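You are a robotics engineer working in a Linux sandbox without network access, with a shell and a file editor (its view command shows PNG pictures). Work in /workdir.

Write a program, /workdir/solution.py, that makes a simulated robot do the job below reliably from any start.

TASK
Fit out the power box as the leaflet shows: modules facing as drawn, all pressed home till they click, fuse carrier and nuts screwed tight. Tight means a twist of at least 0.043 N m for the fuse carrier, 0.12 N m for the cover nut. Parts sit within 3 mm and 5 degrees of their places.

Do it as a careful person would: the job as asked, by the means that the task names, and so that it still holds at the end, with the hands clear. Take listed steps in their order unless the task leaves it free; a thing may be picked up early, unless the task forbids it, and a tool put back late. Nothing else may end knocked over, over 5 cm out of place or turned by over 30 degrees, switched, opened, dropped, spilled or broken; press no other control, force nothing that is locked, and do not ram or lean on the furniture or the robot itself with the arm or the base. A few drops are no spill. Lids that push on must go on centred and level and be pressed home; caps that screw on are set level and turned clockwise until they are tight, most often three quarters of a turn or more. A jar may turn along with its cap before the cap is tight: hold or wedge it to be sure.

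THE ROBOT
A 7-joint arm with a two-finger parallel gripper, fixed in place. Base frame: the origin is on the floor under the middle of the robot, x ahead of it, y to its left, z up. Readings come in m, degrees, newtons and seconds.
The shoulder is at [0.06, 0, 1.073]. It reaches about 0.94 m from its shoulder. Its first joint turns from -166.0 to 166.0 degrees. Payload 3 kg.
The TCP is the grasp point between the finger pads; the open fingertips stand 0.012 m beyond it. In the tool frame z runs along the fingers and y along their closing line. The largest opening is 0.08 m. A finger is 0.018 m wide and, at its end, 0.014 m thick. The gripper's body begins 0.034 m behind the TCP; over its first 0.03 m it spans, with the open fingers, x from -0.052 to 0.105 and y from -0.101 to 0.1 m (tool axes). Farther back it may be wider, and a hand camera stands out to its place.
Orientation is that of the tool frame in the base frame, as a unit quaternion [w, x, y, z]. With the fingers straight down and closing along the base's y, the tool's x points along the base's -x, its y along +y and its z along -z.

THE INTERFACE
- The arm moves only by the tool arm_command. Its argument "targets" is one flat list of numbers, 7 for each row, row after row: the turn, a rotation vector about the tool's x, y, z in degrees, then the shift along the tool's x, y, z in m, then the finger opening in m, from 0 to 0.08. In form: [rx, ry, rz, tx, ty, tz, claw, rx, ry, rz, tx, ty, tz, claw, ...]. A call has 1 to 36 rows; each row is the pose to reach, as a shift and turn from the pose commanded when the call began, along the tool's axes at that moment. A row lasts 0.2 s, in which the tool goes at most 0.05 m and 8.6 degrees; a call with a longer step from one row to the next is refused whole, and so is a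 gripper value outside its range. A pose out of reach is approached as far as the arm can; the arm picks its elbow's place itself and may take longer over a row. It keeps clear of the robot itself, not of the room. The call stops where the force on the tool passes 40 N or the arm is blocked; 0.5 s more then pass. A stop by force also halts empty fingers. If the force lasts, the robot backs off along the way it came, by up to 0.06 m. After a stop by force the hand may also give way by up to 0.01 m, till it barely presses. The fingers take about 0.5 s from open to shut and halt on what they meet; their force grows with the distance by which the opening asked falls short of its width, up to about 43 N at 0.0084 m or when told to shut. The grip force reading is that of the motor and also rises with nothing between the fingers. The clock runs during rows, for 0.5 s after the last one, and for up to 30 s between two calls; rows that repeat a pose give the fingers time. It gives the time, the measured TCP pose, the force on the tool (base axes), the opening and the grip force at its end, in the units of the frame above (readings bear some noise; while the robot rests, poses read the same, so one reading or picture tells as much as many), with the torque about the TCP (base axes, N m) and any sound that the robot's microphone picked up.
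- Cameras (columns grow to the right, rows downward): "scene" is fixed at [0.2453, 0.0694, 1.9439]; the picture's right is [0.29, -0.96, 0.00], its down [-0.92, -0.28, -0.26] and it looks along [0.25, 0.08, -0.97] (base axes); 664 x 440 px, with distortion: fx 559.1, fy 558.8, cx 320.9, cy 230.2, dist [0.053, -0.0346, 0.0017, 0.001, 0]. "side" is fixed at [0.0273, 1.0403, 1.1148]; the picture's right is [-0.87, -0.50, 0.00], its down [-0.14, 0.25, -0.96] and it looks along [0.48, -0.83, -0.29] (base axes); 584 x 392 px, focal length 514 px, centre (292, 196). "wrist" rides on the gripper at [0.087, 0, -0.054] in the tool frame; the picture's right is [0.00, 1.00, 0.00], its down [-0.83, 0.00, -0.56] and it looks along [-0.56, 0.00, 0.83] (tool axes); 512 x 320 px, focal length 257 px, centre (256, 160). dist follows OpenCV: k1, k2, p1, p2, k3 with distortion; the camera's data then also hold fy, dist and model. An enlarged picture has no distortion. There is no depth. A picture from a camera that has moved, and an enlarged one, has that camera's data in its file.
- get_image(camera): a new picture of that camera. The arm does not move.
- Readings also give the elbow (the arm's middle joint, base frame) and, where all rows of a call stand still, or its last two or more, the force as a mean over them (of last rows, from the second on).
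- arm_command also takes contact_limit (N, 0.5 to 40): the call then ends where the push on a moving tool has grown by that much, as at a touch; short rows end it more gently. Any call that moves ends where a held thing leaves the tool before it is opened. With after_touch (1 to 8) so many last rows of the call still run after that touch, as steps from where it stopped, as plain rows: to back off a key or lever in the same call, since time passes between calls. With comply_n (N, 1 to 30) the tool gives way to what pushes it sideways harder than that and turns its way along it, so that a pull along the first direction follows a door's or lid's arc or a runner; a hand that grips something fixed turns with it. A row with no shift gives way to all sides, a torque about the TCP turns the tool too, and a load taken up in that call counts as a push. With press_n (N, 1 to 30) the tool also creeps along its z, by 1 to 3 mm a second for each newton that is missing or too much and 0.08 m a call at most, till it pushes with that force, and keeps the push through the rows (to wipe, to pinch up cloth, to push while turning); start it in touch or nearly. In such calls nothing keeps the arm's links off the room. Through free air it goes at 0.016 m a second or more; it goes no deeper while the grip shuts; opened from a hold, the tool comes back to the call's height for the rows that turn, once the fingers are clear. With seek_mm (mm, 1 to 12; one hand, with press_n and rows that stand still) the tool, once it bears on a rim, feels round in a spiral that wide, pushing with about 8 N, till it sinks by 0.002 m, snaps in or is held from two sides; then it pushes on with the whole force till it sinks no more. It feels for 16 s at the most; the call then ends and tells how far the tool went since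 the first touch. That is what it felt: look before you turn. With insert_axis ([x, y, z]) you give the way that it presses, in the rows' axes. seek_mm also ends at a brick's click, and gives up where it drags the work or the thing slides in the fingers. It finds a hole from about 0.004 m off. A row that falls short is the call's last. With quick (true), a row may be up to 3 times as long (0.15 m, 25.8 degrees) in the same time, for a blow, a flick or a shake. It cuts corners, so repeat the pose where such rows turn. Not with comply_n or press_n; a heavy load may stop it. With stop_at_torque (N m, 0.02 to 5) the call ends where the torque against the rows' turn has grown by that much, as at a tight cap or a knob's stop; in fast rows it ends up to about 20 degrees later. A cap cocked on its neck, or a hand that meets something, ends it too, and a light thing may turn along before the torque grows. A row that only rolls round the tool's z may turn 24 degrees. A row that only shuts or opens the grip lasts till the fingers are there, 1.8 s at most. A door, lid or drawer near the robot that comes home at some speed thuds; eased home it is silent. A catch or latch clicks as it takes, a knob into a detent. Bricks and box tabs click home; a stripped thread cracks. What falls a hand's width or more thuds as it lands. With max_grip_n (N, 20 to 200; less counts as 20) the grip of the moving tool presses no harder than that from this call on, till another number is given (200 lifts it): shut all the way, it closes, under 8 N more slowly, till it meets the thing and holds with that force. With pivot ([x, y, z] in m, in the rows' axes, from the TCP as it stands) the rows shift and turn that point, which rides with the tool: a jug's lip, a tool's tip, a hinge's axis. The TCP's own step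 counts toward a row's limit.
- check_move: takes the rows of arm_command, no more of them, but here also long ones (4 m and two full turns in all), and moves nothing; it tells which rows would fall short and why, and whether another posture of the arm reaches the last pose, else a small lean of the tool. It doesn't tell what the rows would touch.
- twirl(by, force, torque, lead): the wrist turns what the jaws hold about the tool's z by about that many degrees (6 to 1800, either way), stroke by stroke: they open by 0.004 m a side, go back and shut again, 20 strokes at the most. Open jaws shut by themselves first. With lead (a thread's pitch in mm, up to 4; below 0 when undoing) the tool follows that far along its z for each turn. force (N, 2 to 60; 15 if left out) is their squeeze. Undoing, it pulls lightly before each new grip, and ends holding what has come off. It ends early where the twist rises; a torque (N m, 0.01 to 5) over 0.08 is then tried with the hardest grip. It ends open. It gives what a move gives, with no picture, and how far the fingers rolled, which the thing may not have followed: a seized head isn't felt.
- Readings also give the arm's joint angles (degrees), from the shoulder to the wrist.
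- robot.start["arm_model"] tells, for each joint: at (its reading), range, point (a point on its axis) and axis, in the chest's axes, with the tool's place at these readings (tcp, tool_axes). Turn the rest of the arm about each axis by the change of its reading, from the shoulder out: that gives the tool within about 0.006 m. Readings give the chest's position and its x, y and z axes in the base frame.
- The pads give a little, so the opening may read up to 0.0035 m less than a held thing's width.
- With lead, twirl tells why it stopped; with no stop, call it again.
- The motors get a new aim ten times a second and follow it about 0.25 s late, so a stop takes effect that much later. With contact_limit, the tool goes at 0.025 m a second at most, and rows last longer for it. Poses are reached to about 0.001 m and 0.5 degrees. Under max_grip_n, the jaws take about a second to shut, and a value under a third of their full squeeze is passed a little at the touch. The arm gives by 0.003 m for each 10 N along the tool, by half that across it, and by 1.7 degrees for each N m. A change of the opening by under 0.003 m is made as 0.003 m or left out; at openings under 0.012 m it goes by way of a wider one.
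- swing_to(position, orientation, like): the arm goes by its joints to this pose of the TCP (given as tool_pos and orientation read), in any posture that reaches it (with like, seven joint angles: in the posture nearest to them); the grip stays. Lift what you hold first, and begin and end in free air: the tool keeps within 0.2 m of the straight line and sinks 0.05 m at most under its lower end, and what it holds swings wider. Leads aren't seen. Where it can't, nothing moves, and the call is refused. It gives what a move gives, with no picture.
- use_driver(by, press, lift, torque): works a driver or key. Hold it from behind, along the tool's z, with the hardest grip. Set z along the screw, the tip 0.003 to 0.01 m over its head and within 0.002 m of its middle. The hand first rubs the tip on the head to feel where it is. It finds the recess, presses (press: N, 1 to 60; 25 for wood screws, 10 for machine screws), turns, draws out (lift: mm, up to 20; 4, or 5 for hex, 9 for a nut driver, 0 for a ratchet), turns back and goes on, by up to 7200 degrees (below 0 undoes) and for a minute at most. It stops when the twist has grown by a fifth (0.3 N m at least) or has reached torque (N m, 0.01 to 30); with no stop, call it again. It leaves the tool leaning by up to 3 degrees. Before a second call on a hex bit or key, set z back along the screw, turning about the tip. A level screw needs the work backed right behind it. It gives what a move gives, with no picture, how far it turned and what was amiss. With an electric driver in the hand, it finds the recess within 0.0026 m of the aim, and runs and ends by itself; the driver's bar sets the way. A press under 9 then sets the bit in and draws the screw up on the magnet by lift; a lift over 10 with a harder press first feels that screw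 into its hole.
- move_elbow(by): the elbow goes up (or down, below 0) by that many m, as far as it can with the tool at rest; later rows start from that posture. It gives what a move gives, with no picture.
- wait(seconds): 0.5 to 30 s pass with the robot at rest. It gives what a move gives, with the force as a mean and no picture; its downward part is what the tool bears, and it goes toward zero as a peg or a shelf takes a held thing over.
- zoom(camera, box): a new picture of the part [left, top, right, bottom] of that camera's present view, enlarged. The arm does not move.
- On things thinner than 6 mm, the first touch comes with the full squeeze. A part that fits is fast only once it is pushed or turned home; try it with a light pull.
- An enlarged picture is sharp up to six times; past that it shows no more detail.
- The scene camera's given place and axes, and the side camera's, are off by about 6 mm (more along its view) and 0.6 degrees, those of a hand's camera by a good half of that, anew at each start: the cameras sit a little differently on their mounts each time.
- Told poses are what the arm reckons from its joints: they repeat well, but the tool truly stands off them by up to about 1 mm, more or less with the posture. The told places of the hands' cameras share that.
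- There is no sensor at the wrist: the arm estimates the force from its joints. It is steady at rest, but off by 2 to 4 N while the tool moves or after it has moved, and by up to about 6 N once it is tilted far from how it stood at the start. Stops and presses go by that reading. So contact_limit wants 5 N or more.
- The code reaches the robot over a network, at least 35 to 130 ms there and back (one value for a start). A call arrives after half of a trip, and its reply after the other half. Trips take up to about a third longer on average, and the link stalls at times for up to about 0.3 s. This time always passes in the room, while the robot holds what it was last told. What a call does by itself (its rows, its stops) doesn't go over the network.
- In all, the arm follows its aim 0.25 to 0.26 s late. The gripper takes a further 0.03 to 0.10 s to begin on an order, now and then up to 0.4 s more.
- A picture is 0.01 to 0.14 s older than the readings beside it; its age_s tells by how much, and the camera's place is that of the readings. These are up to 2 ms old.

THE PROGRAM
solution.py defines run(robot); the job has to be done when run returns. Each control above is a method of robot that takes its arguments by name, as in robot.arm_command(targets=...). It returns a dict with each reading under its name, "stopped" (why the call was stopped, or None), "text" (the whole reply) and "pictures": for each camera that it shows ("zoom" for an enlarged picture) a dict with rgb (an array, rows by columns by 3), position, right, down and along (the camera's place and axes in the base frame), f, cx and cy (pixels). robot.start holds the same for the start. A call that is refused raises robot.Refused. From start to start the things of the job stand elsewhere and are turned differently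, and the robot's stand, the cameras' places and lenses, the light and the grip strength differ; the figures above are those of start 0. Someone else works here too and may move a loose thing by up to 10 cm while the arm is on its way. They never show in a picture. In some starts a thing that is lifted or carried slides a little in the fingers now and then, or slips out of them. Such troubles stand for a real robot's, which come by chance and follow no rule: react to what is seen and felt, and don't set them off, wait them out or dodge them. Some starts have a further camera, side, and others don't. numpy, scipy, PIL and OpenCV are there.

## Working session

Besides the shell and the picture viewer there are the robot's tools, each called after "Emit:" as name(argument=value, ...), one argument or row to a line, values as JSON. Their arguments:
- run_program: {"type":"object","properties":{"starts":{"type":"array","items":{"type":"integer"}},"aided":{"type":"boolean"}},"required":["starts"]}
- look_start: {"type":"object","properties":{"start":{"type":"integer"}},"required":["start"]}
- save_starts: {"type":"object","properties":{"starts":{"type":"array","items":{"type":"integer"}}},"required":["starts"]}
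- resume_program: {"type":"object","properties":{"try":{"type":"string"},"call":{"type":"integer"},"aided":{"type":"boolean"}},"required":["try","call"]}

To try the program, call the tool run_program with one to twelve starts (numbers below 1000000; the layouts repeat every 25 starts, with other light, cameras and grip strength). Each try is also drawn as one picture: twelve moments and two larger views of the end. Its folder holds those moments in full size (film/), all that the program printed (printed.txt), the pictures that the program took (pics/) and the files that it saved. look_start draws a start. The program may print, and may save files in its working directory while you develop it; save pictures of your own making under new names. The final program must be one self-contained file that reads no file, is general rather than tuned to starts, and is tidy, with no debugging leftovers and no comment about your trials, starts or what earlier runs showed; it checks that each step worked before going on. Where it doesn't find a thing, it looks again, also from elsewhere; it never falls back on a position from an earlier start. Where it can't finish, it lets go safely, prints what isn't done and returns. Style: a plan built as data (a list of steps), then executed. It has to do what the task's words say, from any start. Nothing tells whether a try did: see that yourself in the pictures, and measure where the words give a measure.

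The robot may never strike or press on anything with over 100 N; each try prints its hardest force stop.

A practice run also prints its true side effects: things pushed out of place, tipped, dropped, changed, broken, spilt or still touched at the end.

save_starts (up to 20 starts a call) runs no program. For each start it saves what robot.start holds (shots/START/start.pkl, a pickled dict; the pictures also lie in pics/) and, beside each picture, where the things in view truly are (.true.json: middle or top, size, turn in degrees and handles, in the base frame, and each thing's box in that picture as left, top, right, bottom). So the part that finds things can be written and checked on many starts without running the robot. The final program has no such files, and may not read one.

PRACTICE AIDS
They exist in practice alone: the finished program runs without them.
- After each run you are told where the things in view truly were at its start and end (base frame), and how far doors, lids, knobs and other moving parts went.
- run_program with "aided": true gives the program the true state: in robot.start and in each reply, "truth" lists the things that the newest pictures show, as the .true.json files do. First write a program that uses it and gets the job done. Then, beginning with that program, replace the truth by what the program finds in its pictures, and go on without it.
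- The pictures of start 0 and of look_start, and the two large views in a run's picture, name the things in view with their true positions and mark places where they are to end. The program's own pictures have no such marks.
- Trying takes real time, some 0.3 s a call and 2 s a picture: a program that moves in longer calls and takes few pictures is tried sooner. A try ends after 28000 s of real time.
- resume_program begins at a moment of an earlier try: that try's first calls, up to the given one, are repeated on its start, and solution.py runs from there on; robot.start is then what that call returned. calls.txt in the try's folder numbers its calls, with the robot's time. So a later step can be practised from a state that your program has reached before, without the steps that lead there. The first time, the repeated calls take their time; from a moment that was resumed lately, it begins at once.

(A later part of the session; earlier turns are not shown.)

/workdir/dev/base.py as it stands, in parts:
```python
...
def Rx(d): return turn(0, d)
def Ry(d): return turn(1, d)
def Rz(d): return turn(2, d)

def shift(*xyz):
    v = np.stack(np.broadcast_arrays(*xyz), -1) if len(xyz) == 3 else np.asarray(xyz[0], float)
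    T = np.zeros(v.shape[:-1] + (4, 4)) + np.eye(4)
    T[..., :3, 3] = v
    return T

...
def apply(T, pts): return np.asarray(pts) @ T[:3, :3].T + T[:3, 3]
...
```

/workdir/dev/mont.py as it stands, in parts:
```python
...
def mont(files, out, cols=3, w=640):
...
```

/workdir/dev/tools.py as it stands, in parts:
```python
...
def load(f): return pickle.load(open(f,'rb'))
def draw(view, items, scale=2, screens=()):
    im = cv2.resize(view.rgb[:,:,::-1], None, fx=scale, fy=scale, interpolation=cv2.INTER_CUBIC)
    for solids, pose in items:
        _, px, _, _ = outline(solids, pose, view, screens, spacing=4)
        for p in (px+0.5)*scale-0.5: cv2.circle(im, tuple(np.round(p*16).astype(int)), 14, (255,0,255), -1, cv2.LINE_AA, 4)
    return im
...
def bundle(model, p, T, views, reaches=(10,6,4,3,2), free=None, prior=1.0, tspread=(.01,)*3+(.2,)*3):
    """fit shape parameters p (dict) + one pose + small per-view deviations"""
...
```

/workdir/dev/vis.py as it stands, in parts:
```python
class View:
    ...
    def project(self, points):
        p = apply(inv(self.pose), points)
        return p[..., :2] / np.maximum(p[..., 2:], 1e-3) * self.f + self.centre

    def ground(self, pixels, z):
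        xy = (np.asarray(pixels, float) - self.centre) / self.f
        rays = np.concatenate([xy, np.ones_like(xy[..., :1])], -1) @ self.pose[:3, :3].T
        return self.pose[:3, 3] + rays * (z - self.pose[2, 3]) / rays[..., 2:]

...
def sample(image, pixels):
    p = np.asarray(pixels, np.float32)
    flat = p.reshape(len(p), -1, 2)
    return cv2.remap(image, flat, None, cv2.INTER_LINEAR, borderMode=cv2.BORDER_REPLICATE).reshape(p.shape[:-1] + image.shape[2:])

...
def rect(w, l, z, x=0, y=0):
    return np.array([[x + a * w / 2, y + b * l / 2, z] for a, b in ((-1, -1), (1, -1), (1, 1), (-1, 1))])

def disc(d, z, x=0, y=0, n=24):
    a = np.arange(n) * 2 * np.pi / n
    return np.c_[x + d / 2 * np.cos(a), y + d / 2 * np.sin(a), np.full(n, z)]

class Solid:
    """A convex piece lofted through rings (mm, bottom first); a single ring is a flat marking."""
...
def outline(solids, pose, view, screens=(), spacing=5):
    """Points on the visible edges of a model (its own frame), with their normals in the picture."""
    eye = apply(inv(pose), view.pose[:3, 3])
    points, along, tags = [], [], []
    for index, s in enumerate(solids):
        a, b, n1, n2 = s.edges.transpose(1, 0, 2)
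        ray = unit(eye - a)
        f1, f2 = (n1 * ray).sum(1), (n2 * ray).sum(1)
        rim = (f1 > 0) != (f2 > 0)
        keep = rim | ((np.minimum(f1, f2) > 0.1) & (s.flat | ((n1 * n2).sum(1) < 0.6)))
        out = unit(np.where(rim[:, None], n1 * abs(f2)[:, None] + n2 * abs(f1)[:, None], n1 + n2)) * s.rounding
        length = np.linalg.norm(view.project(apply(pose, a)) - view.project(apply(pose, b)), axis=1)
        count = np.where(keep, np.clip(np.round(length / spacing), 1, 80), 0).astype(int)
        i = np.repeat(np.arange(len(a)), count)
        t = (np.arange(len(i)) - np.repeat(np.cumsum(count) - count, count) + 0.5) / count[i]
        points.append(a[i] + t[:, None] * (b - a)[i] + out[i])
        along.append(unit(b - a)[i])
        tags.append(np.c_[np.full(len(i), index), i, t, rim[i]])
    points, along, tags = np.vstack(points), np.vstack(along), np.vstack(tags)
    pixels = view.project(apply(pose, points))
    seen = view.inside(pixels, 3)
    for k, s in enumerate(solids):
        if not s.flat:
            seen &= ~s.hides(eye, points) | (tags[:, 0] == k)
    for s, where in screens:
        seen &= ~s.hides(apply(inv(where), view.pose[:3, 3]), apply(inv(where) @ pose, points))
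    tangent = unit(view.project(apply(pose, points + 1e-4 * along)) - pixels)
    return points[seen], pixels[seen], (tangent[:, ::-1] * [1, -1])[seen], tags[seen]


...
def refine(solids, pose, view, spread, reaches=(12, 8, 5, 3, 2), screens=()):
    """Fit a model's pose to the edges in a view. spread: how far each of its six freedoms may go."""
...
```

View /workdir/v/a.png

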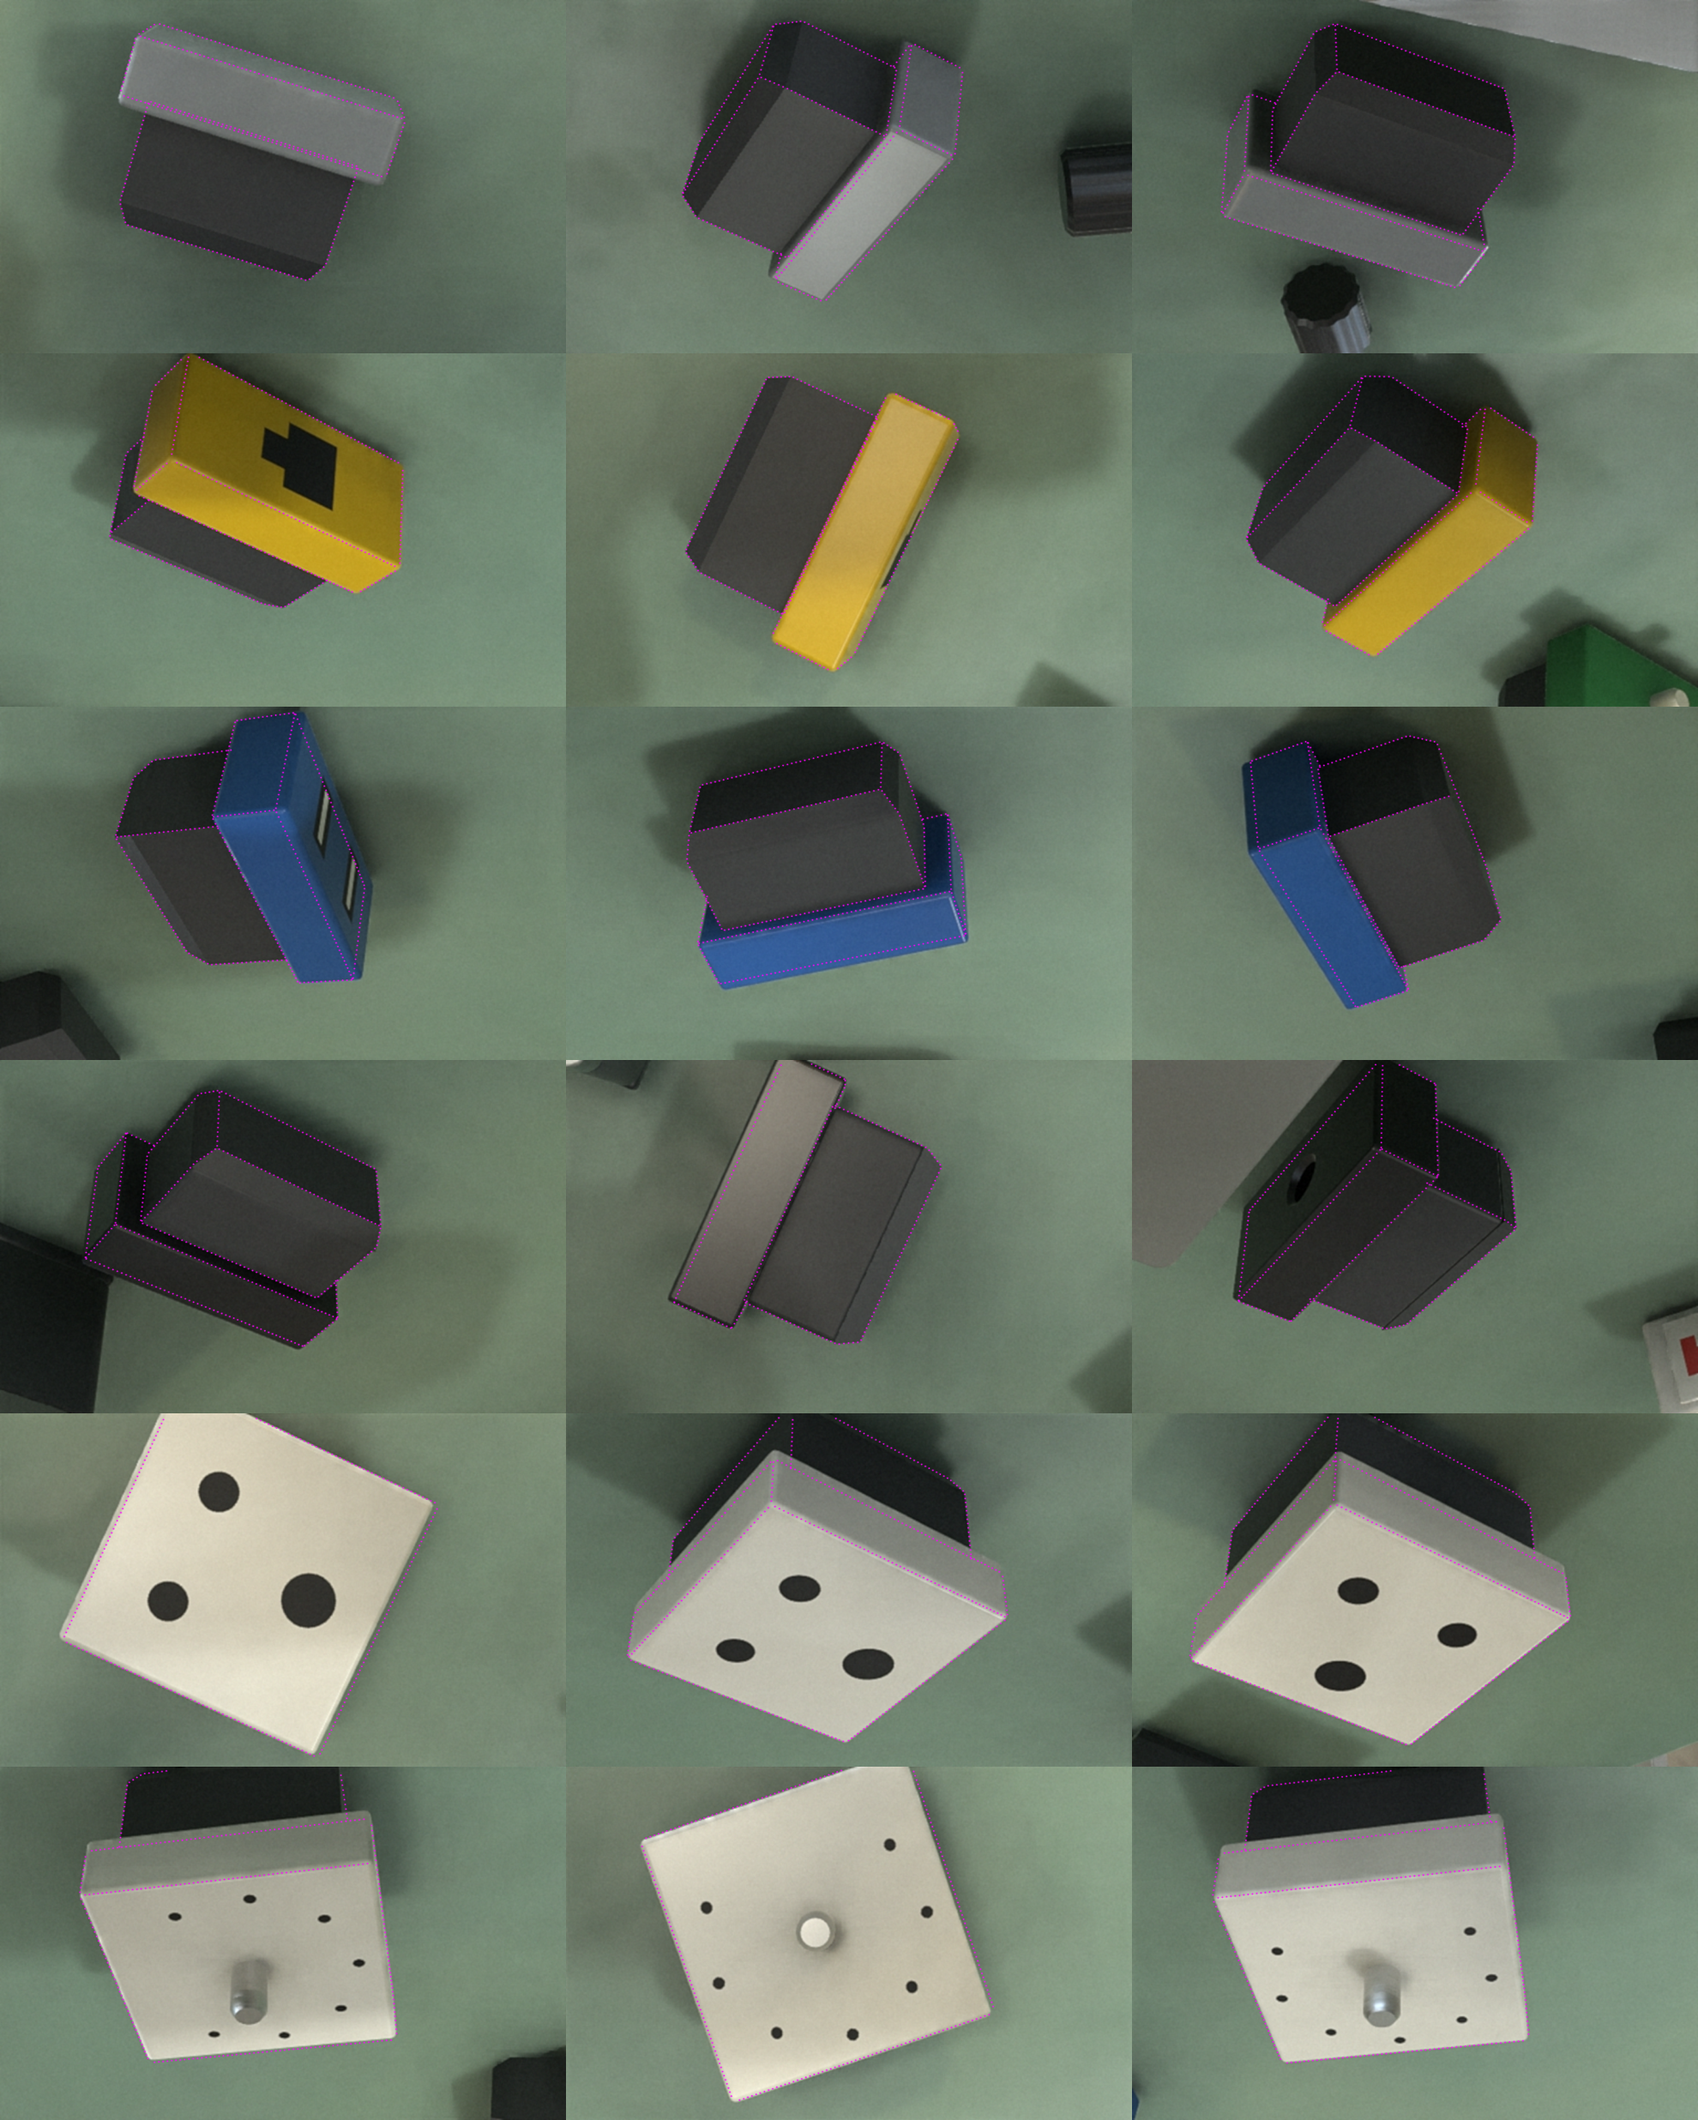

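```bash
cd /workdir; sed -i 's/keep = rim | ((np.minimum(f1, f2) > 0.1) & (s.flat | ((n1 \* n2).sum(1) < 0.6)))/keep = rim | ((np.minimum(f1, f2) > 0.1) \& (s.flat | ((n1 * n2).sum(1) < 0.6) \& (s.rounding == 0)))/' dev/vis.py; grep -n "keep = " dev/vis.py; cat > dev/m4.py <<'EOF'
for f in ('base','vis','tools'): exec(open(f'/workdir/dev/{f}.py').read())
mount,B=load('/workdir/dev/cal0.pkl')
def V(n): return [View(load(f),mount) for f in sorted(glob.glob(f'/workdir/runs/006_start0/{n}?.pkl'))]
def rectify(v,T,w,h,s=12):
    X,Y=np.meshgrid((np.arange(w*s)+.5)/s-w/2,h/2-(np.arange(h*s)+.5)/s)
    im=sample(v.rgb,v.project(apply(T,np.stack([X,Y,0*X],-1)/1000)))[:,:,::-1].copy()
    for k in range(-200,201,5):
        c=(0,255,255) if k==0 else (120,120,0)
        o=im.copy(); cv2.line(o,(int((k+w/2)*s),0),(int((k+w/2)*s),h*s),c); cv2.line(o,(0,int((h/2-k)*s)),(w*s,int((h/2-k)*s)),c); im=cv2.addWeighted(im,.6,o,.4,0)
    return im
def mod(w=22,l=45,h=10,r=1,bw=17,bl=36,d=22,ch=4,cx=1.8,cy=1.8):
    return [Solid('plate',rect(w-2*r,l-2*r,r),rect(w-2*r,l-2*r,h-r),rounding=r),Solid('body',rect(bw-2*cx,bl-2*cy,-d),rect(bw,bl,ch-d),rect(bw,bl,0))]
ims=[]
for nm,c,yaw,tilt,k in [('blank',[0.401,0.034,.7505],-12,81,None),('data',[0.426,0.528,.7505],-60,81,0),('charger',[.609,.433,.7505],-114,81,0),('fuse',[.631,.26,.751],90,90,3),('main',[.333,.564,.7505],72,81,2),('lamp',[.411,.612,.7505],23,81,0),('switch',[.624,.351,.7505],65,81,1),('socket',[.396,.306,.756],17,0,0),('dimmer',[.498,.424,.756],-27,0,1)]:
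    views=V(nm); P=dict(w=22,l=45,h=10,r=1,bw=17,bl=36,d=22)
    if tilt==0: P.update(w=45,bw=40)
    S=mod(**P); best=None
    for y in ([yaw,yaw+180] if tilt else [yaw]):
      for o in (.002,.004,.006):
        T=shift(c)@Rz(y)@Ry(tilt)@shift(0,0,o)
        T1,q=refine(S,T,views[1],[.002]*3+[.05]*3,(14,8,5,3))
        q=q+refine(S,T1,views[2],[.001]*3+[.01]*3,(8,5,3))[1]
        if best is None or q>best[0]: best=q,T1
    print(nm,round(best[0],2),end=' ')
    p,T,Ts=bundle(mod,P,best[1],views,prior=.5)
    if k is not None: ims.append(rectify(views[k],Ts[k]@shift(0,0,.0115 if nm in('main','switch') else .010),50,50,10))
    if nm=='main': ims.append(rectify(views[1],Ts[1]@shift(-.009,0,0)@Ry(-90),50,50,10))
    if nm=='lamp': ims.append(rectify(views[0],Ts[0]@Rx(90),50,50,10));ims.append(rectify(views[0],Ts[0]@Ry(90),50,50,10))
    if nm=='dimmer': ims.append(rectify(views[0],Ts[0]@Rx(90),50,50,10));ims.append(rectify(views[0],Ts[0]@Ry(90),50,50,10))
mont(ims,'/workdir/v/a.png',4,500)
EOF
python3 dev/m4.py
```

```text
71:        keep = rim | ((np.minimum(f1, f2) > 0.1) & (s.flat | ((n1 * n2).sum(1) < 0.6) & (s.rounding == 0)))
blank 1.39 {'w': 22.12, 'l': 45.04, 'h': 10.2, 'r': 0.85, 'bw': 16.82, 'bl': 35.82, 'd': 21.72} [395.4, 34.88, 751.79, 169.18, 80.94, 1.13] med 0.07 dev 0.08
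data 1.12 {'w': 21.71, 'l': 44.93, 'h': 9.8, 'r': 0.82, 'bw': 16.8, 'bl': 35.84, 'd': 19.99} [423.56, 530.78, 751.4, 120.47, 81.02, 0.71] med 0.09 dev 0.21
charger 1.39 {'w': 22.03, 'l': 45.04, 'h': 10.37, 'r': 1.28, 'bw': 16.83, 'bl': 35.86, 'd': 21.7} [610.83, 437.71, 751.5, 66.24, 81.18, 0.23] med 0.07 dev 0.06
fuse 1.2 {'w': 20.07, 'l': 45.07, 'h': 12.03, 'r': 1.04, 'bw': 18.24, 'bl': 35.65, 'd': 20.02} [631.03, 255.46, 750.46, 104.73, 89.73, -165.16] med 0.13 dev 0.23
main 1.33 {'w': 23.25, 'l': 44.59, 'h': 9.19, 'r': 0.28, 'bw': 18.55, 'bl': 35.85, 'd': 20.06} [332.21, 561.06, 750.56, -107.84, 80.89, -0.09] med 0.12 dev 0.20
lamp 1.32 {'w': 21.6, 'l': 44.46, 'h': 11.76, 'r': 0.54, 'bw': 16.84, 'bl': 35.77, 'd': 20.06} [409.59, 611.36, 751.46, -156.58, 80.99, -0.09] med 0.10 dev 0.16
switch 0.99 {'w': 21.47, 'l': 44.99, 'h': 10.56, 'r': 0.3, 'bw': 16.92, 'bl': 35.89, 'd': 21.02} [622.43, 347.91, 751.31, -115.35, 81.07, 0.09] med 0.11 dev 0.11
socket 1.08 {'w': 44.81, 'l': 45.04, 'h': 11.93, 'r': 0.75, 'bw': 39.84, 'bl': 35.8, 'd': 20.09} [395.99, 305.51, 760.54, 17.07, 0.16, -0.15] med 0.08 dev 0.37
dimmer 1.74 {'w': 44.8, 'l': 45.05, 'h': 11.62, 'r': 0.52, 'bw': 39.84, 'bl': 35.82, 'd': 20.26} [497.81, 424.03, 760.85, -27.07, 0.03, -0.12] med 0.07 dev 0.37
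```

View /workdir/v/a.png

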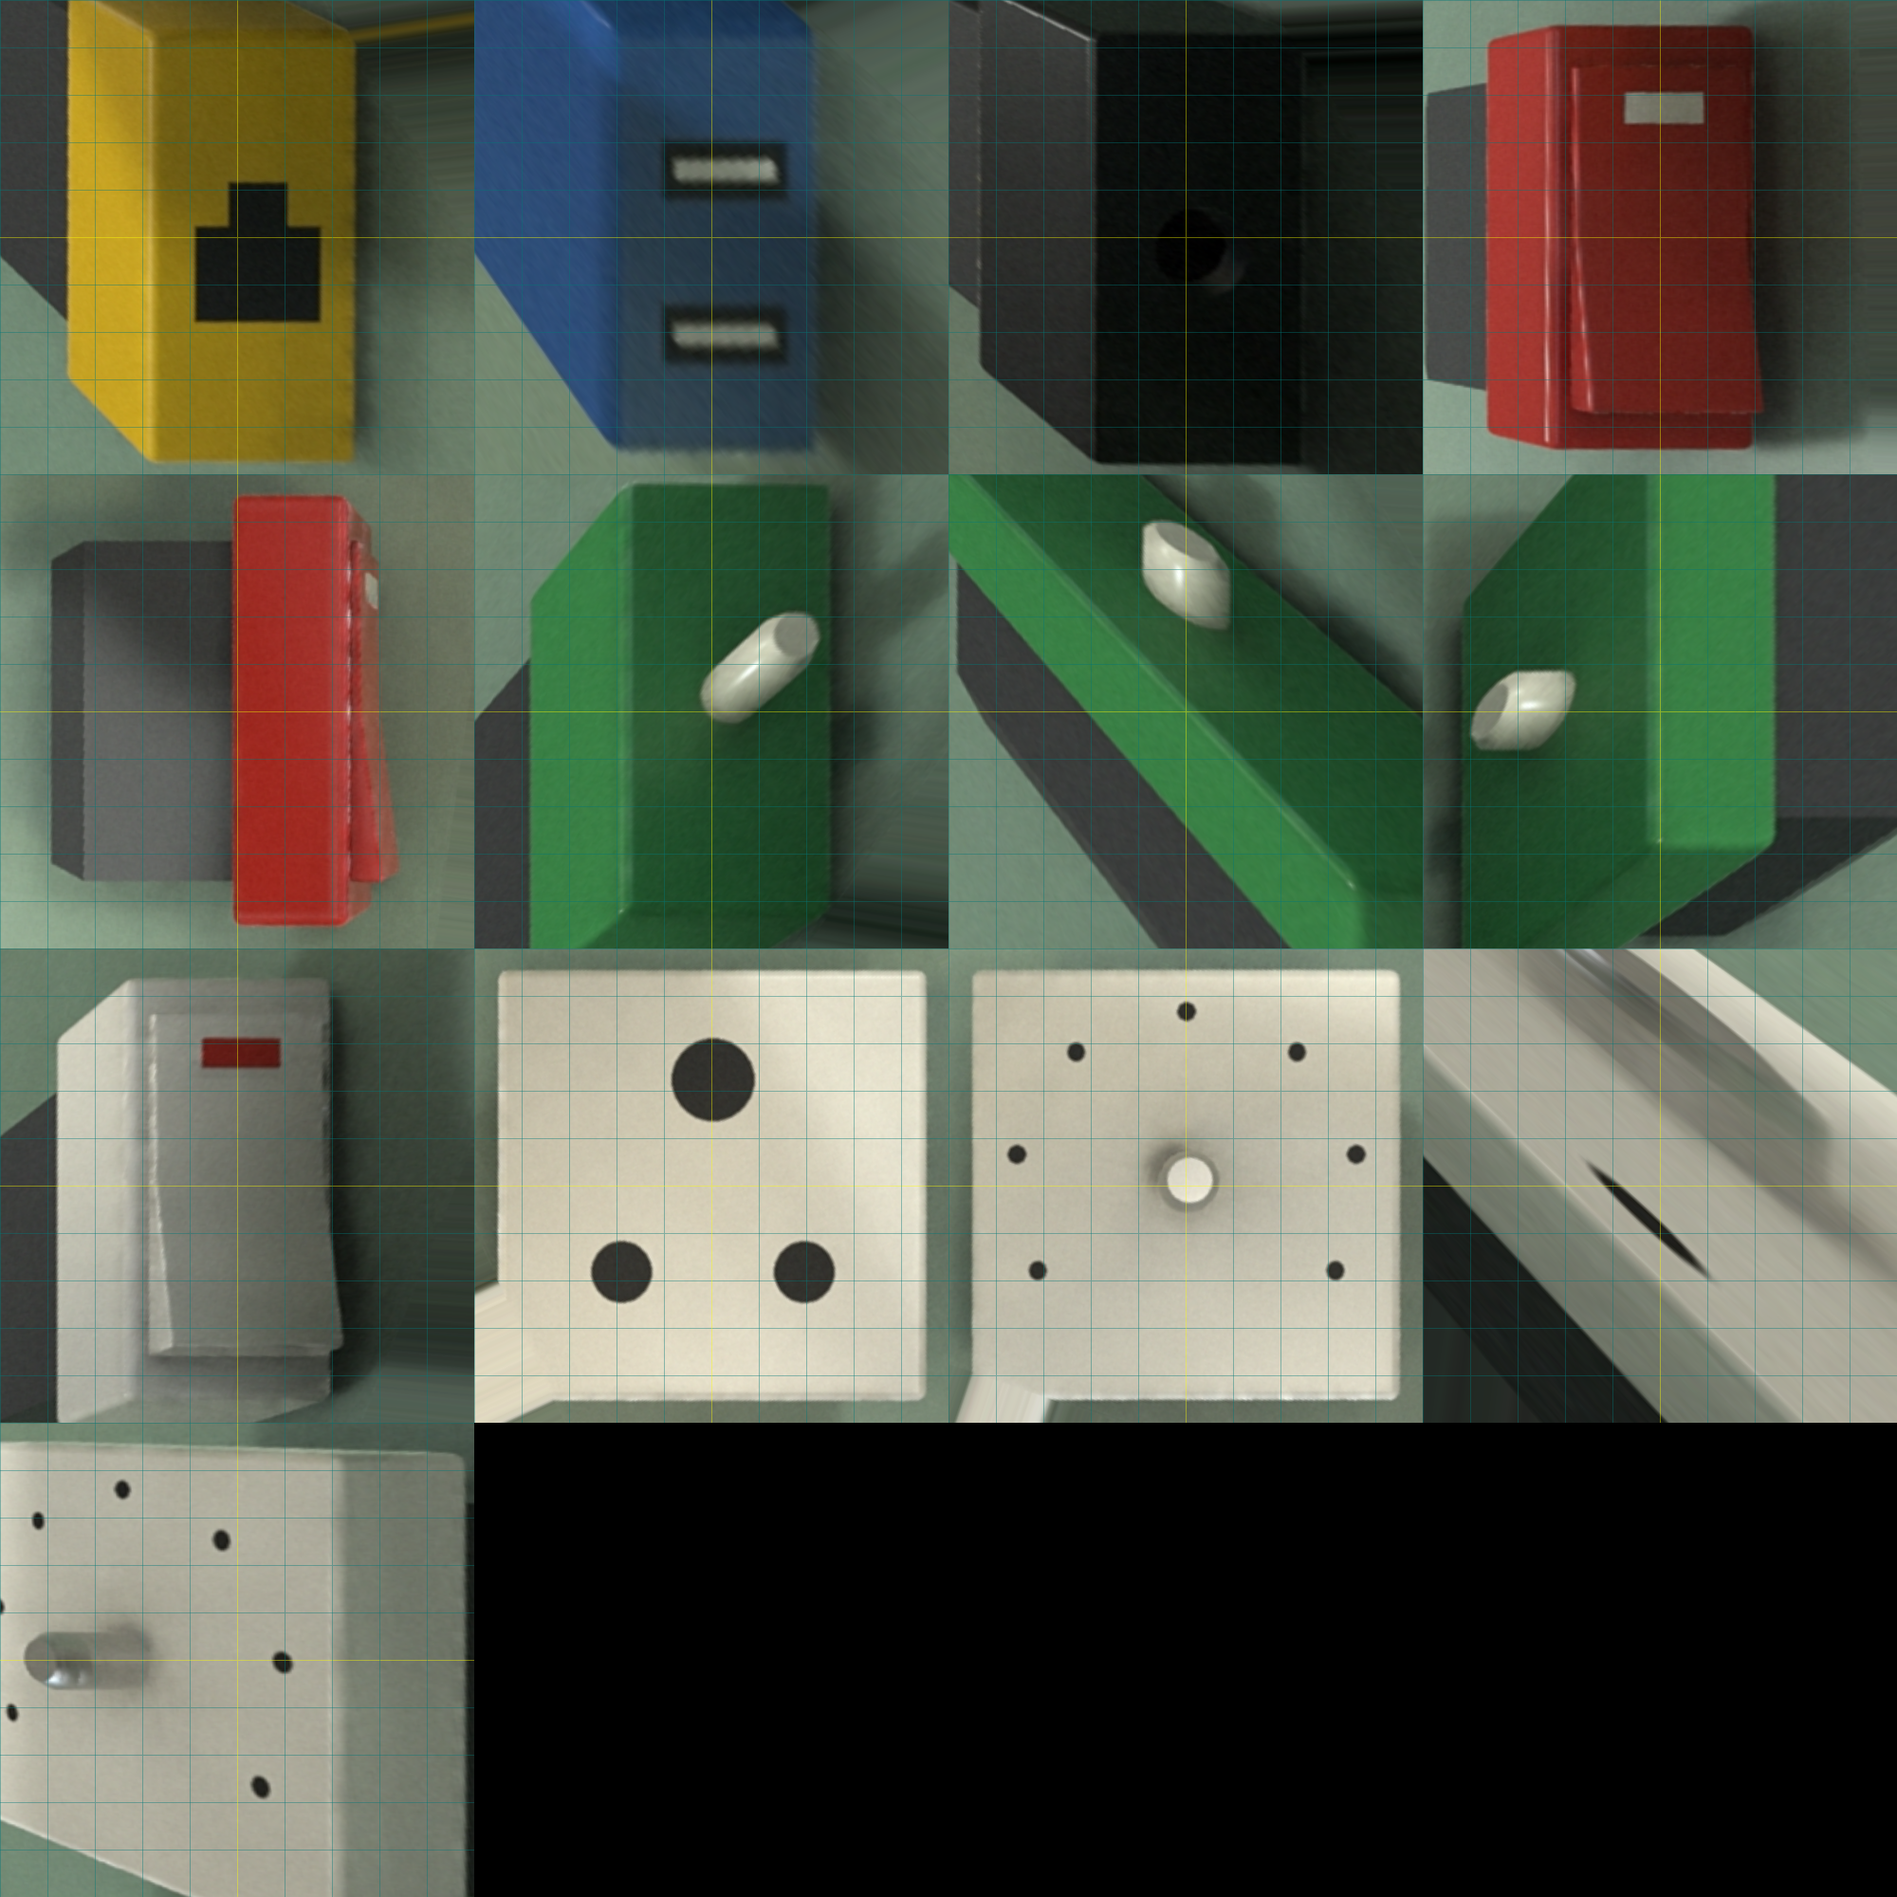

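```bash
cd /workdir; cat > dev/m5.py <<'EOF'
src=open('/workdir/dev/m4.py').read(); exec(src[:src.index('def mod')])
def mod(w=22,l=45,h=12,r=1,bw=17,bl=36,d=20):
    return [Solid('plate',rect(w-2*r,l-2*r,r),rect(w-2*r,l-2*r,h-r),rounding=r),Solid('body',rect(bw-3.6,bl-3.6,-d),rect(bw,bl,4-d),rect(bw,bl,0))]
def peg(d,z0,z1,ch=1.5,cr=.8,x=0,y=0): return Solid('p',disc(d,z0,x,y),disc(d,z1-ch,x,y),disc(d-2*cr,z1,x,y))
def rocker(w,l,z0,z1,r=.6): 
    top=rect(w-2*r,l-2*r,0); top[:,2]=[z0-r,z0-r,z1-r,z1-r]
    return Solid('plate',rect(w-2*r,l-2*r,10),top,rounding=r)
def mark(w,l,y,z0,z1):
    m=rect(w,l,0,0,y); m[:,2]=(z0+z1)/2+(z1-z0)*m[:,1]/36+.1; return Solid('mark',m)
M={'blank':(lambda **k:mod(**k),{}),
'fuse':(lambda hd,**k:mod(**k)+[Solid('m',disc(hd,12))],dict(hd=9)),
'data':(lambda jw,jl,jy,nw,nl,ny,z,**k:mod(**k)+[Solid('m',rect(jw,jl,z,0,jy)),Solid('m',rect(nw,nl,z,0,ny))],dict(jw=13,jl=10,jy=2,nw=6,nl=4.5,ny=-5.2,z=12.1)),
'charger':(lambda uw,ul,u1,u2,tw,tl,t1,t2,z,**k:mod(**k)+[Solid('m',rect(uw,ul,z,0,y)) for y in(u1,u2)]+[Solid('m',rect(tw,tl,z,0,y)) for y in(t1,t2)],dict(uw=13,ul=6,u1=8.5,u2=-8.5,tw=10,tl=2.4,t1=8.5,t2=-8.5,z=12.1)),
'main':(lambda rw,rl,z0,z1,mw,ml,my,**k:mod(**k)+[rocker(rw,rl,z0,z1),mark(mw,ml,my,z0,z1)],dict(rw=18,rl=36,z0=12.8,z1=15.8,mw=8,ml=3.2,my=-13.5)),
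'lamp':(lambda pd,ph,ch,cr,**k:mod(**k)+[peg(pd,12,ph,ch,cr)],dict(pd=6,ph=18,ch=1.5,cr=.8)),
'socket':(lambda d1,y1,d2,x2,y2,z,**k:mod(**k)+[Solid('m',disc(d1,z,0,y1)),Solid('m',disc(d2,z,x2,y2)),Solid('m',disc(d2,z,-x2,y2))],dict(d1=8.6,y1=11,d2=6.4,x2=9.5,y2=-9,z=12.1)),
'dimmer':(lambda pd,ph,ch,cr,dd,dr,z,**k:mod(**k)+[peg(pd,12,ph,ch,cr)]+[Solid('m',disc(dd,z,dr*np.cos(a),dr*np.sin(a),8)) for a in np.radians(np.arange(-30,211,40))],dict(pd=6,ph=21,ch=1.5,cr=.8,dd=2,dr=18,z=12.1))}
M['switch']=M['main']
ims=[]
for nm,c,yaw,tilt,k in [('blank',[0.401,0.034,.7505],-12,81,0),('data',[0.426,0.528,.7505],-60,81,0),('charger',[.609,.433,.7505],-114,81,0),('fuse',[.631,.26,.751],90,90,3),('main',[.333,.564,.7505],72,81,2),('lamp',[.411,.612,.7505],23,81,0),('switch',[.624,.351,.7505],65,81,1),('socket',[.396,.306,.756],17,0,0),('dimmer',[.498,.424,.756],-27,0,1)]:
    views=V(nm); fn,P=M[nm]; P=dict(w=22,l=45,h=12,r=1,bw=17,bl=36,d=20,**P)
    if tilt==0: P.update(w=45,bw=40)
    S=fn(**P); best=None
    for y in [yaw,yaw+180]:
     for fl in (0,180):
      for o in (.001,.002,.004):
        T=shift(c)@Rz(y)@Ry(tilt)@shift(0,0,o)@Rz(fl)
        T1,q=refine(S,T,views[k],[.002]*3+[.05]*3,(14,8,5,3))
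        q=q+refine(S,T1,views[2],[.001]*3+[.01]*3,(8,5,3))[1]
        if best is None or q>best[0]: best=q,T1
    print(nm,round(best[0],2),end=' ')
    p,T,Ts=bundle(fn,P,best[1],views,prior=.3)
    ims.append(draw(views[k],[(fn(**p),Ts[k])]))
mont(ims,'/workdir/v/a.png',3,660)
EOF
python3 dev/m5.py
```

```text
blank 1.53 {'w': 22.13, 'l': 45.09, 'h': 11.99, 'r': 1.11, 'bw': 16.78, 'bl': 35.81, 'd': 20.01} [397.08, 34.54, 751.53, -10.89, -80.96, -1.07] med 0.11 dev 0.08
data 1.64 {'w': 21.96, 'l': 44.92, 'h': 11.97, 'r': 0.98, 'bw': 16.88, 'bl': 35.83, 'd': 19.97, 'jw': 12.87, 'jl': 9.78, 'jy': 2.28, 'nw': 5.98, 'nl': 4.39, 'ny': -4.97, 'z': 12.39} [423.57, 530.79, 751.36, -59.57, -81.03, -0.75] med 0.11 dev 0.18
charger 1.63 {'w': 21.54, 'l': 44.79, 'h': 11.94, 'r': 0.63, 'bw': 16.86, 'bl': 35.85, 'd': 19.98, 'uw': 13.07, 'ul': 6.02, 'u1': 8.51, 'u2': -8.52, 'tw': 10.36, 'tl': 2.29, 't1': 8.59, 't2': -8.54, 'z': 12.35} [610.13, 436.18, 751.26, -113.65, -81.08, -0.3] med 0.10 dev 0.08
fuse 1.49 {'w': 21.9, 'l': 45.22, 'h': 12.42, 'r': 1.48, 'bw': 16.62, 'bl': 35.62, 'd': 19.88, 'hd': 8.92} [631.01, 255.58, 751.43, -162.43, 89.94, -72.26] med 0.17 dev 0.18
main 1.65 {'w': 22.01, 'l': 44.83, 'h': 11.93, 'r': 1.11, 'bw': 16.78, 'bl': 35.84, 'd': 19.9, 'rw': 17.85, 'rl': 36.27, 'z0': 12.25, 'z1': 15.44, 'mw': 7.67, 'ml': 3.31, 'my': -13.55} [332.29, 561.34, 751.34, 71.94, -81.18, 0.32] med 0.14 dev 0.22
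lamp 1.75 {'w': 21.74, 'l': 44.6, 'h': 11.85, 'r': 0.75, 'bw': 16.86, 'bl': 35.77, 'd': 20.03, 'pd': 6.15, 'ph': 18.03, 'ch': 1.22, 'cr': 0.85} [409.62, 611.38, 751.46, 23.38, -80.94, 0.13] med 0.10 dev 0.15
switch 1.64 {'w': 21.75, 'l': 44.99, 'h': 12.08, 'r': 0.78, 'bw': 16.86, 'bl': 35.86, 'd': 20.01, 'rw': 17.65, 'rl': 36.28, 'z0': 12.84, 'z1': 15.56, 'mw': 8.16, 'ml': 3.17, 'my': -13.54} [622.91, 348.88, 751.27, 64.45, -80.86, 0.18] med 0.10 dev 0.14
socket 1.83 {'w': 44.84, 'l': 45.07, 'h': 12.09, 'r': 0.91, 'bw': 39.86, 'bl': 35.8, 'd': 19.98, 'd1': 8.59, 'y1': 11.01, 'd2': 6.29, 'x2': 9.51, 'y2': -9.01, 'z': 12.36} [395.99, 305.51, 760.44, 17.07, 0.15, -0.14] med 0.09 dev 0.36
dimmer 1.83 {'w': 44.91, 'l': 45.15, 'h': 12.19, 'r': 1.13, 'bw': 39.74, 'bl': 35.76, 'd': 19.97, 'pd': 5.95, 'ph': 21.09, 'ch': 1.36, 'cr': 0.76, 'dd': 1.86, 'dr': 17.96, 'z': 12.39} [497.81, 424.04, 760.54, -27.06, 0.03, -0.12] med 0.08 dev 0.39
```

View /workdir/v/a.png

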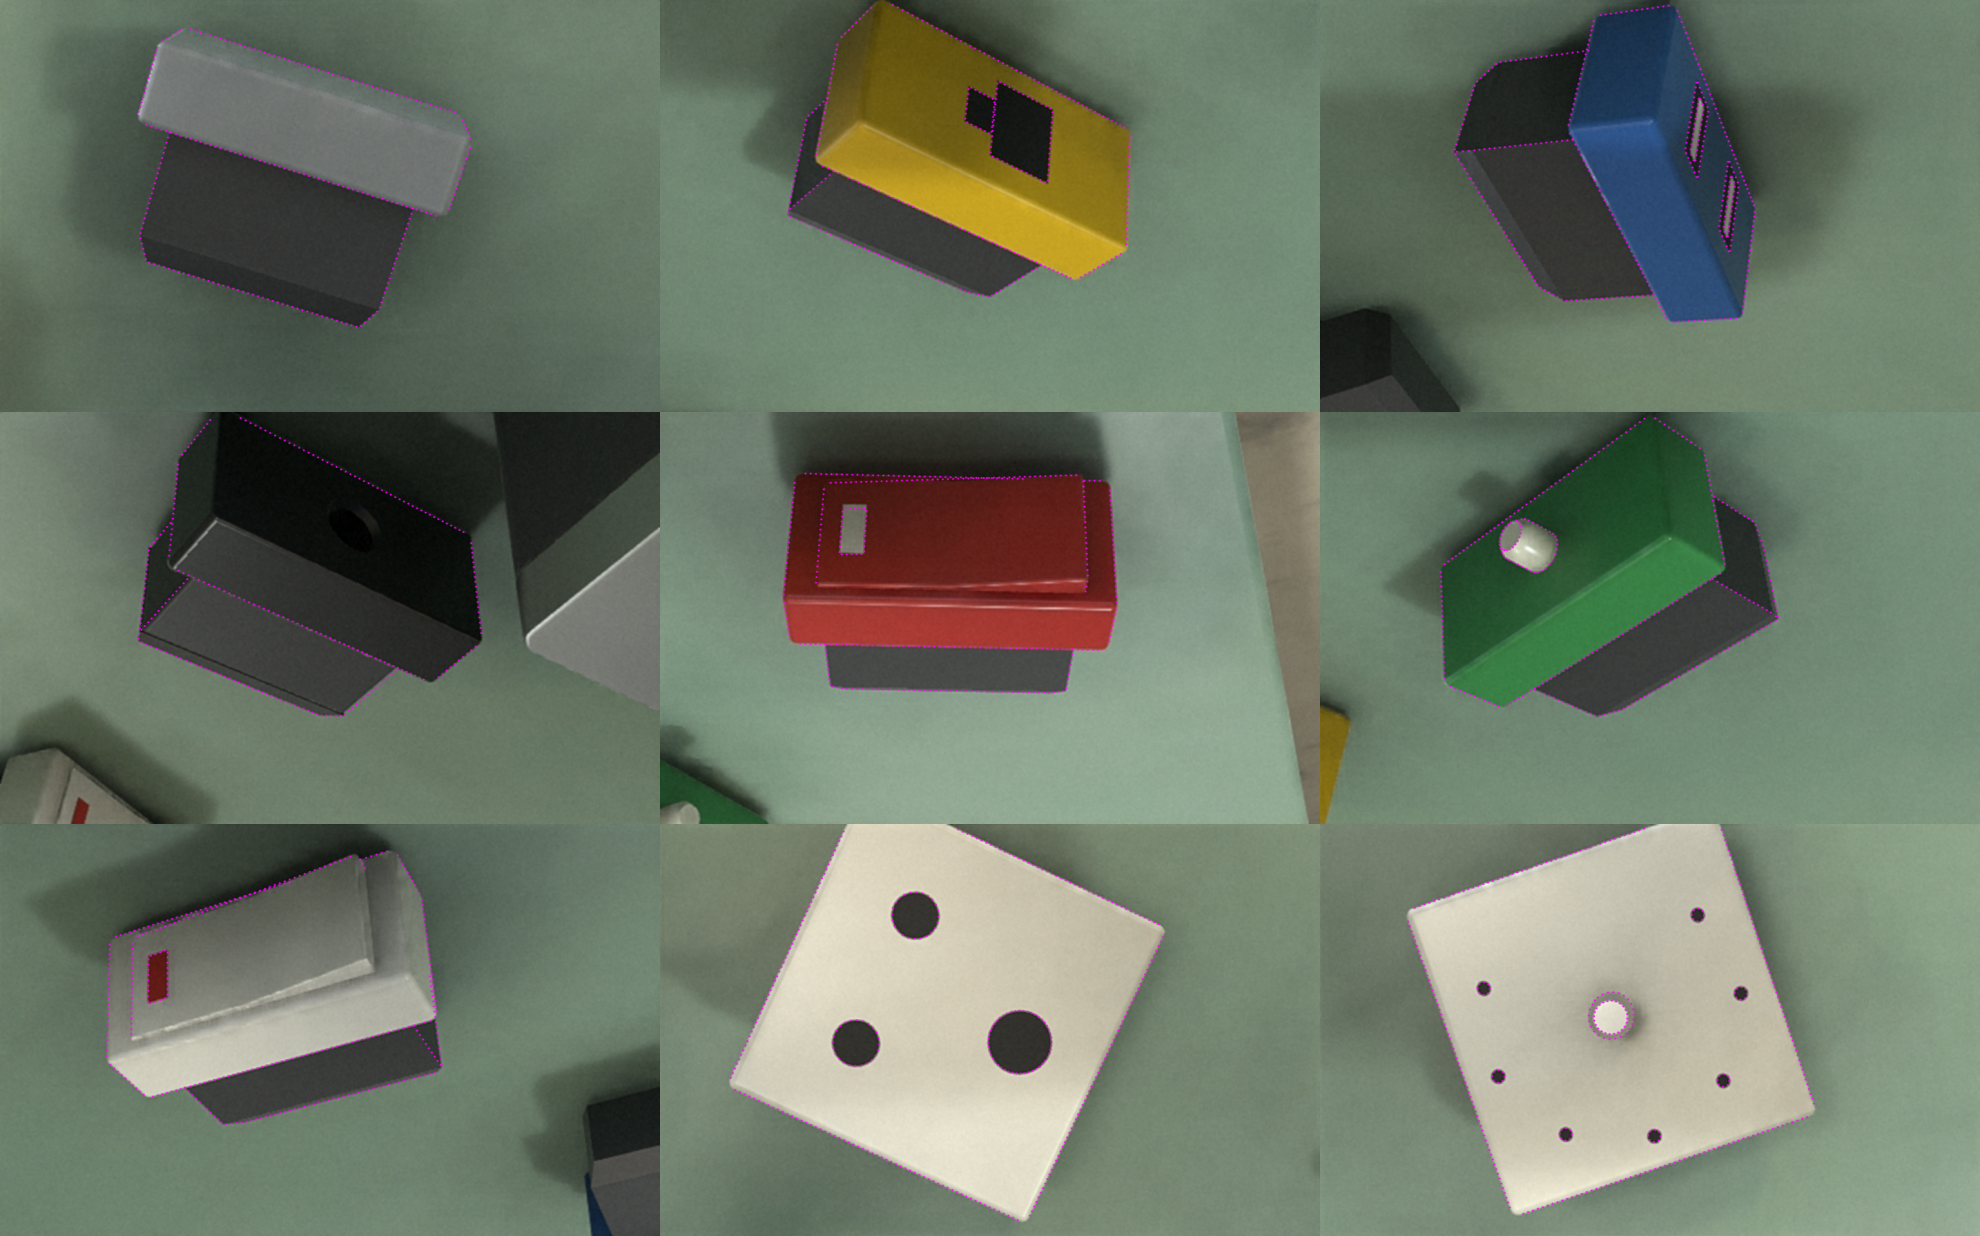

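```bash
cd /workdir; cat > dev/m6.py <<'EOF'
src=open('/workdir/dev/m4.py').read(); exec(src[:src.index('def mod')])
def lathe(*prof,paint='p',x=0,y=0): return Solid(paint,*[disc(d,z,x,y) for d,z in prof])
ims=[]
def go(nm,fn,P,T,vs=None,reaches=(14,10,6,4,3,2),**k):
    views=vs or V(nm); print(nm,end=' ')
    p,T,Ts=bundle(fn,P,T,views,reaches,**k)
    return p,T,Ts,views
def show(fn,p,Ts,views,ks):
    for k in ks: ims.append(draw(views[k],[(fn(**p),Ts[k])]))
# carrier
v=V('carrier')[0]
a=v.ground([[205,205],[155,15]],.748); print(a); d=a[0]-a[1]; yaw=np.degrees(np.arctan2(d[1],d[0]))
fn=lambda D,H,c,d,L,t,td:[lathe((D-2*c,0),(D,c),(D,H-c),(D-2*c,H)),lathe((td,-L),(d,t-L),(d,0))]
p,T,Ts,vs=go('carrier',fn,dict(D=14.5,H=14,c=.6,d=5,L=19,t=1.5,td=3.5),shift(a[0])@Rz(yaw)@Ry(90)@shift(0,0,-.014),reaches=(25,18,12,8,5,3,2)); show(fn,p,Ts,vs,(0,1,2))
fn=lambda D,H,d2,h1,h2,d3:[lathe((D,0),(D,h1)),lathe((d2,h1),(d2,h2),(d3,H))]
up=(.01,.01,.002,.001,.001,.001)
p,T,Ts,vs=go('knob',fn,dict(D=23.5,H=16,d2=22,h1=10,h2=14,d3=14),shift(.441,-.129,.768),tspread=up); show(fn,p,Ts,vs,(0,2,4))
fn=lambda D,H,h1,h2,d2,d3:[lathe((D,0),(D,h1),(d2,h2),(d3,H))]
p,T,Ts,vs=go('knob',fn,dict(D=14,H=13,h1=9,h2=11.5,d2=11,d3=5),shift(.423,-.171,.768),tspread=up); show(fn,p,Ts,vs,(0,2,3))
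v=V('nuts')[1]; a=v.ground([[157,182],[329,125],[488,70]],.778); print(a)
fn=lambda D,H,d2,h1,h2,d3,h3,d4:[lathe((D,0),(D,h1)),lathe((d2,h1),(d2,h2),(d4,h3),(d3,H))]
for i in (0,1):
    p,T,Ts,vs=go('nuts',fn,dict(D=17.5,H=16,d2=16,h1=10,h2=13,d3=6,h3=15,d4=12),shift(*a[i,:2],.768),tspread=up); show(fn,p,Ts,vs,(0,2,3) if i else ())
    if i==0: n0=T
c=(n0[:3,3]+[.441,-.129,.768])/2; d=n0[:3,3]-[.441,-.129,.768]; print(c,np.linalg.norm(d))
fn=lambda L,W,H,hd,hx:[Solid('w',rect(L-2,W-2,1-H),rect(L-2,W-2,-1),rounding=1),Solid('m',disc(hd,0,hx))]
p,T,Ts,vs=go('rack',fn,dict(L=226,W=42,H=28,hd=7,hx=0),shift(c)@Rz(np.degrees(np.arctan2(d[1],d[0]))),V('knob')+V('nuts'),prior=5); show(fn,p,Ts,vs,(1,2,6))
fn=lambda W,L,t,ww,wl,wy,hx,hd,bl,bw,bh:[Solid('p',rect(W,L,0),rect(W,L,t)),Solid('m',rect(ww,wl,t,0,wy)),Solid('m',rect(ww,wl,t,0,-wy)),Solid('m',disc(hd,t,hx)),Solid('m',disc(hd,t,-hx)),Solid('h',rect(bl,bw,t),rect(bl,bw,bh))]
p,T,Ts,vs=go('cover',fn,dict(W=244,L=164,t=4,ww=186,wl=47,wy=39,hx=108,hd=7,bl=100,bw=12,bh=26),shift(.726,-.257,.74)@Rz(-70),prior=3,reaches=(8,6,4,3,2)); show(fn,p,Ts,vs,(0,2,3))
fn=lambda x,d,h,H:[lathe((d,0),(d,h-1),(d-1.5,h),x=s*x) for s in (1,-1)]+[Solid('b',rect(244,164,-H),rect(244,164,0))]
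p,T,Ts,vs=go('box',fn,dict(x=108,d=5,h=14,H=45),B,tspread=(.0003,)*3+(.001,)*3,reaches=(6,4,3,2)); show(fn,p,Ts,vs,(0,2,7))
mont(ims,'/workdir/v/a.png',3,640)
EOF
python3 dev/m6.py
```

```text
[[0.353 0.033 0.748]
 [0.318 0.02  0.748]]
carrier {'D': 15.97, 'H': 15.85, 'c': 0.53, 'd': 6.07, 'L': 22.03, 't': 1.5, 'td': 4.18} [339.0, 27.94, 748.88, -58.83, 88.65, -82.59] med 0.23 dev 0.08
knob {'D': 24.35, 'H': 16.0, 'd2': 22.59, 'h1': 8.38, 'h2': 14.3, 'd3': 14.0} [440.44, -129.59, 769.37, 0.0, -0.0, -0.03] med 0.22 dev 0.17
knob {'D': 13.2, 'H': 13.0, 'h1': 9.4, 'h2': 11.21, 'd2': 12.45, 'd3': 5.0} [422.81, -171.05, 768.61, 0.0, -0.0, -0.0] med 0.27 dev 0.07
[[ 0.37  -0.295  0.778]
 [ 0.387 -0.253  0.778]
 [ 0.403 -0.215  0.778]]
nuts {'D': 18.14, 'H': 16.0, 'd2': 18.12, 'h1': 10.25, 'h2': 10.87, 'd3': 6.0, 'h3': 14.12, 'd4': 13.7} [369.69, -295.1, 769.48, 0.0, -0.0, -0.01] med 0.26 dev 0.08
nuts {'D': 18.15, 'H': 16.0, 'd2': 18.01, 'h1': 10.22, 'h2': 12.12, 'd3': 6.0, 'h3': 14.58, 'd4': 12.08} [387.34, -253.7, 769.37, 0.0, 0.01, -0.06] med 0.23 dev 0.09
[ 0.405 -0.212  0.769] 0.18077154367403003
rack {'L': 229.72, 'W': 43.9, 'H': 25.6, 'hd': 7.56, 'hx': 0.12} [405.02, -212.49, 768.85, -113.09, -0.05, -0.14] med 0.13 dev 0.26
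cover {'W': 243.71, 'L': 163.99, 't': 0.41, 'ww': 185.07, 'wl': 46.74, 'wy': 38.93, 'hx': 107.74, 'hd': 5.44, 'bl': 97.98, 'bw': 11.9, 'bh': 17.33} [725.8, -257.38, 748.18, -69.89, -0.06, -0.02] med 0.11 dev 0.11
box {'x': 107.85, 'd': 3.75, 'h': 16.21, 'H': 44.93} [542.8, 99.38, 784.91, -90.01, -0.07, 0.01] med 0.19 dev 0.20
```

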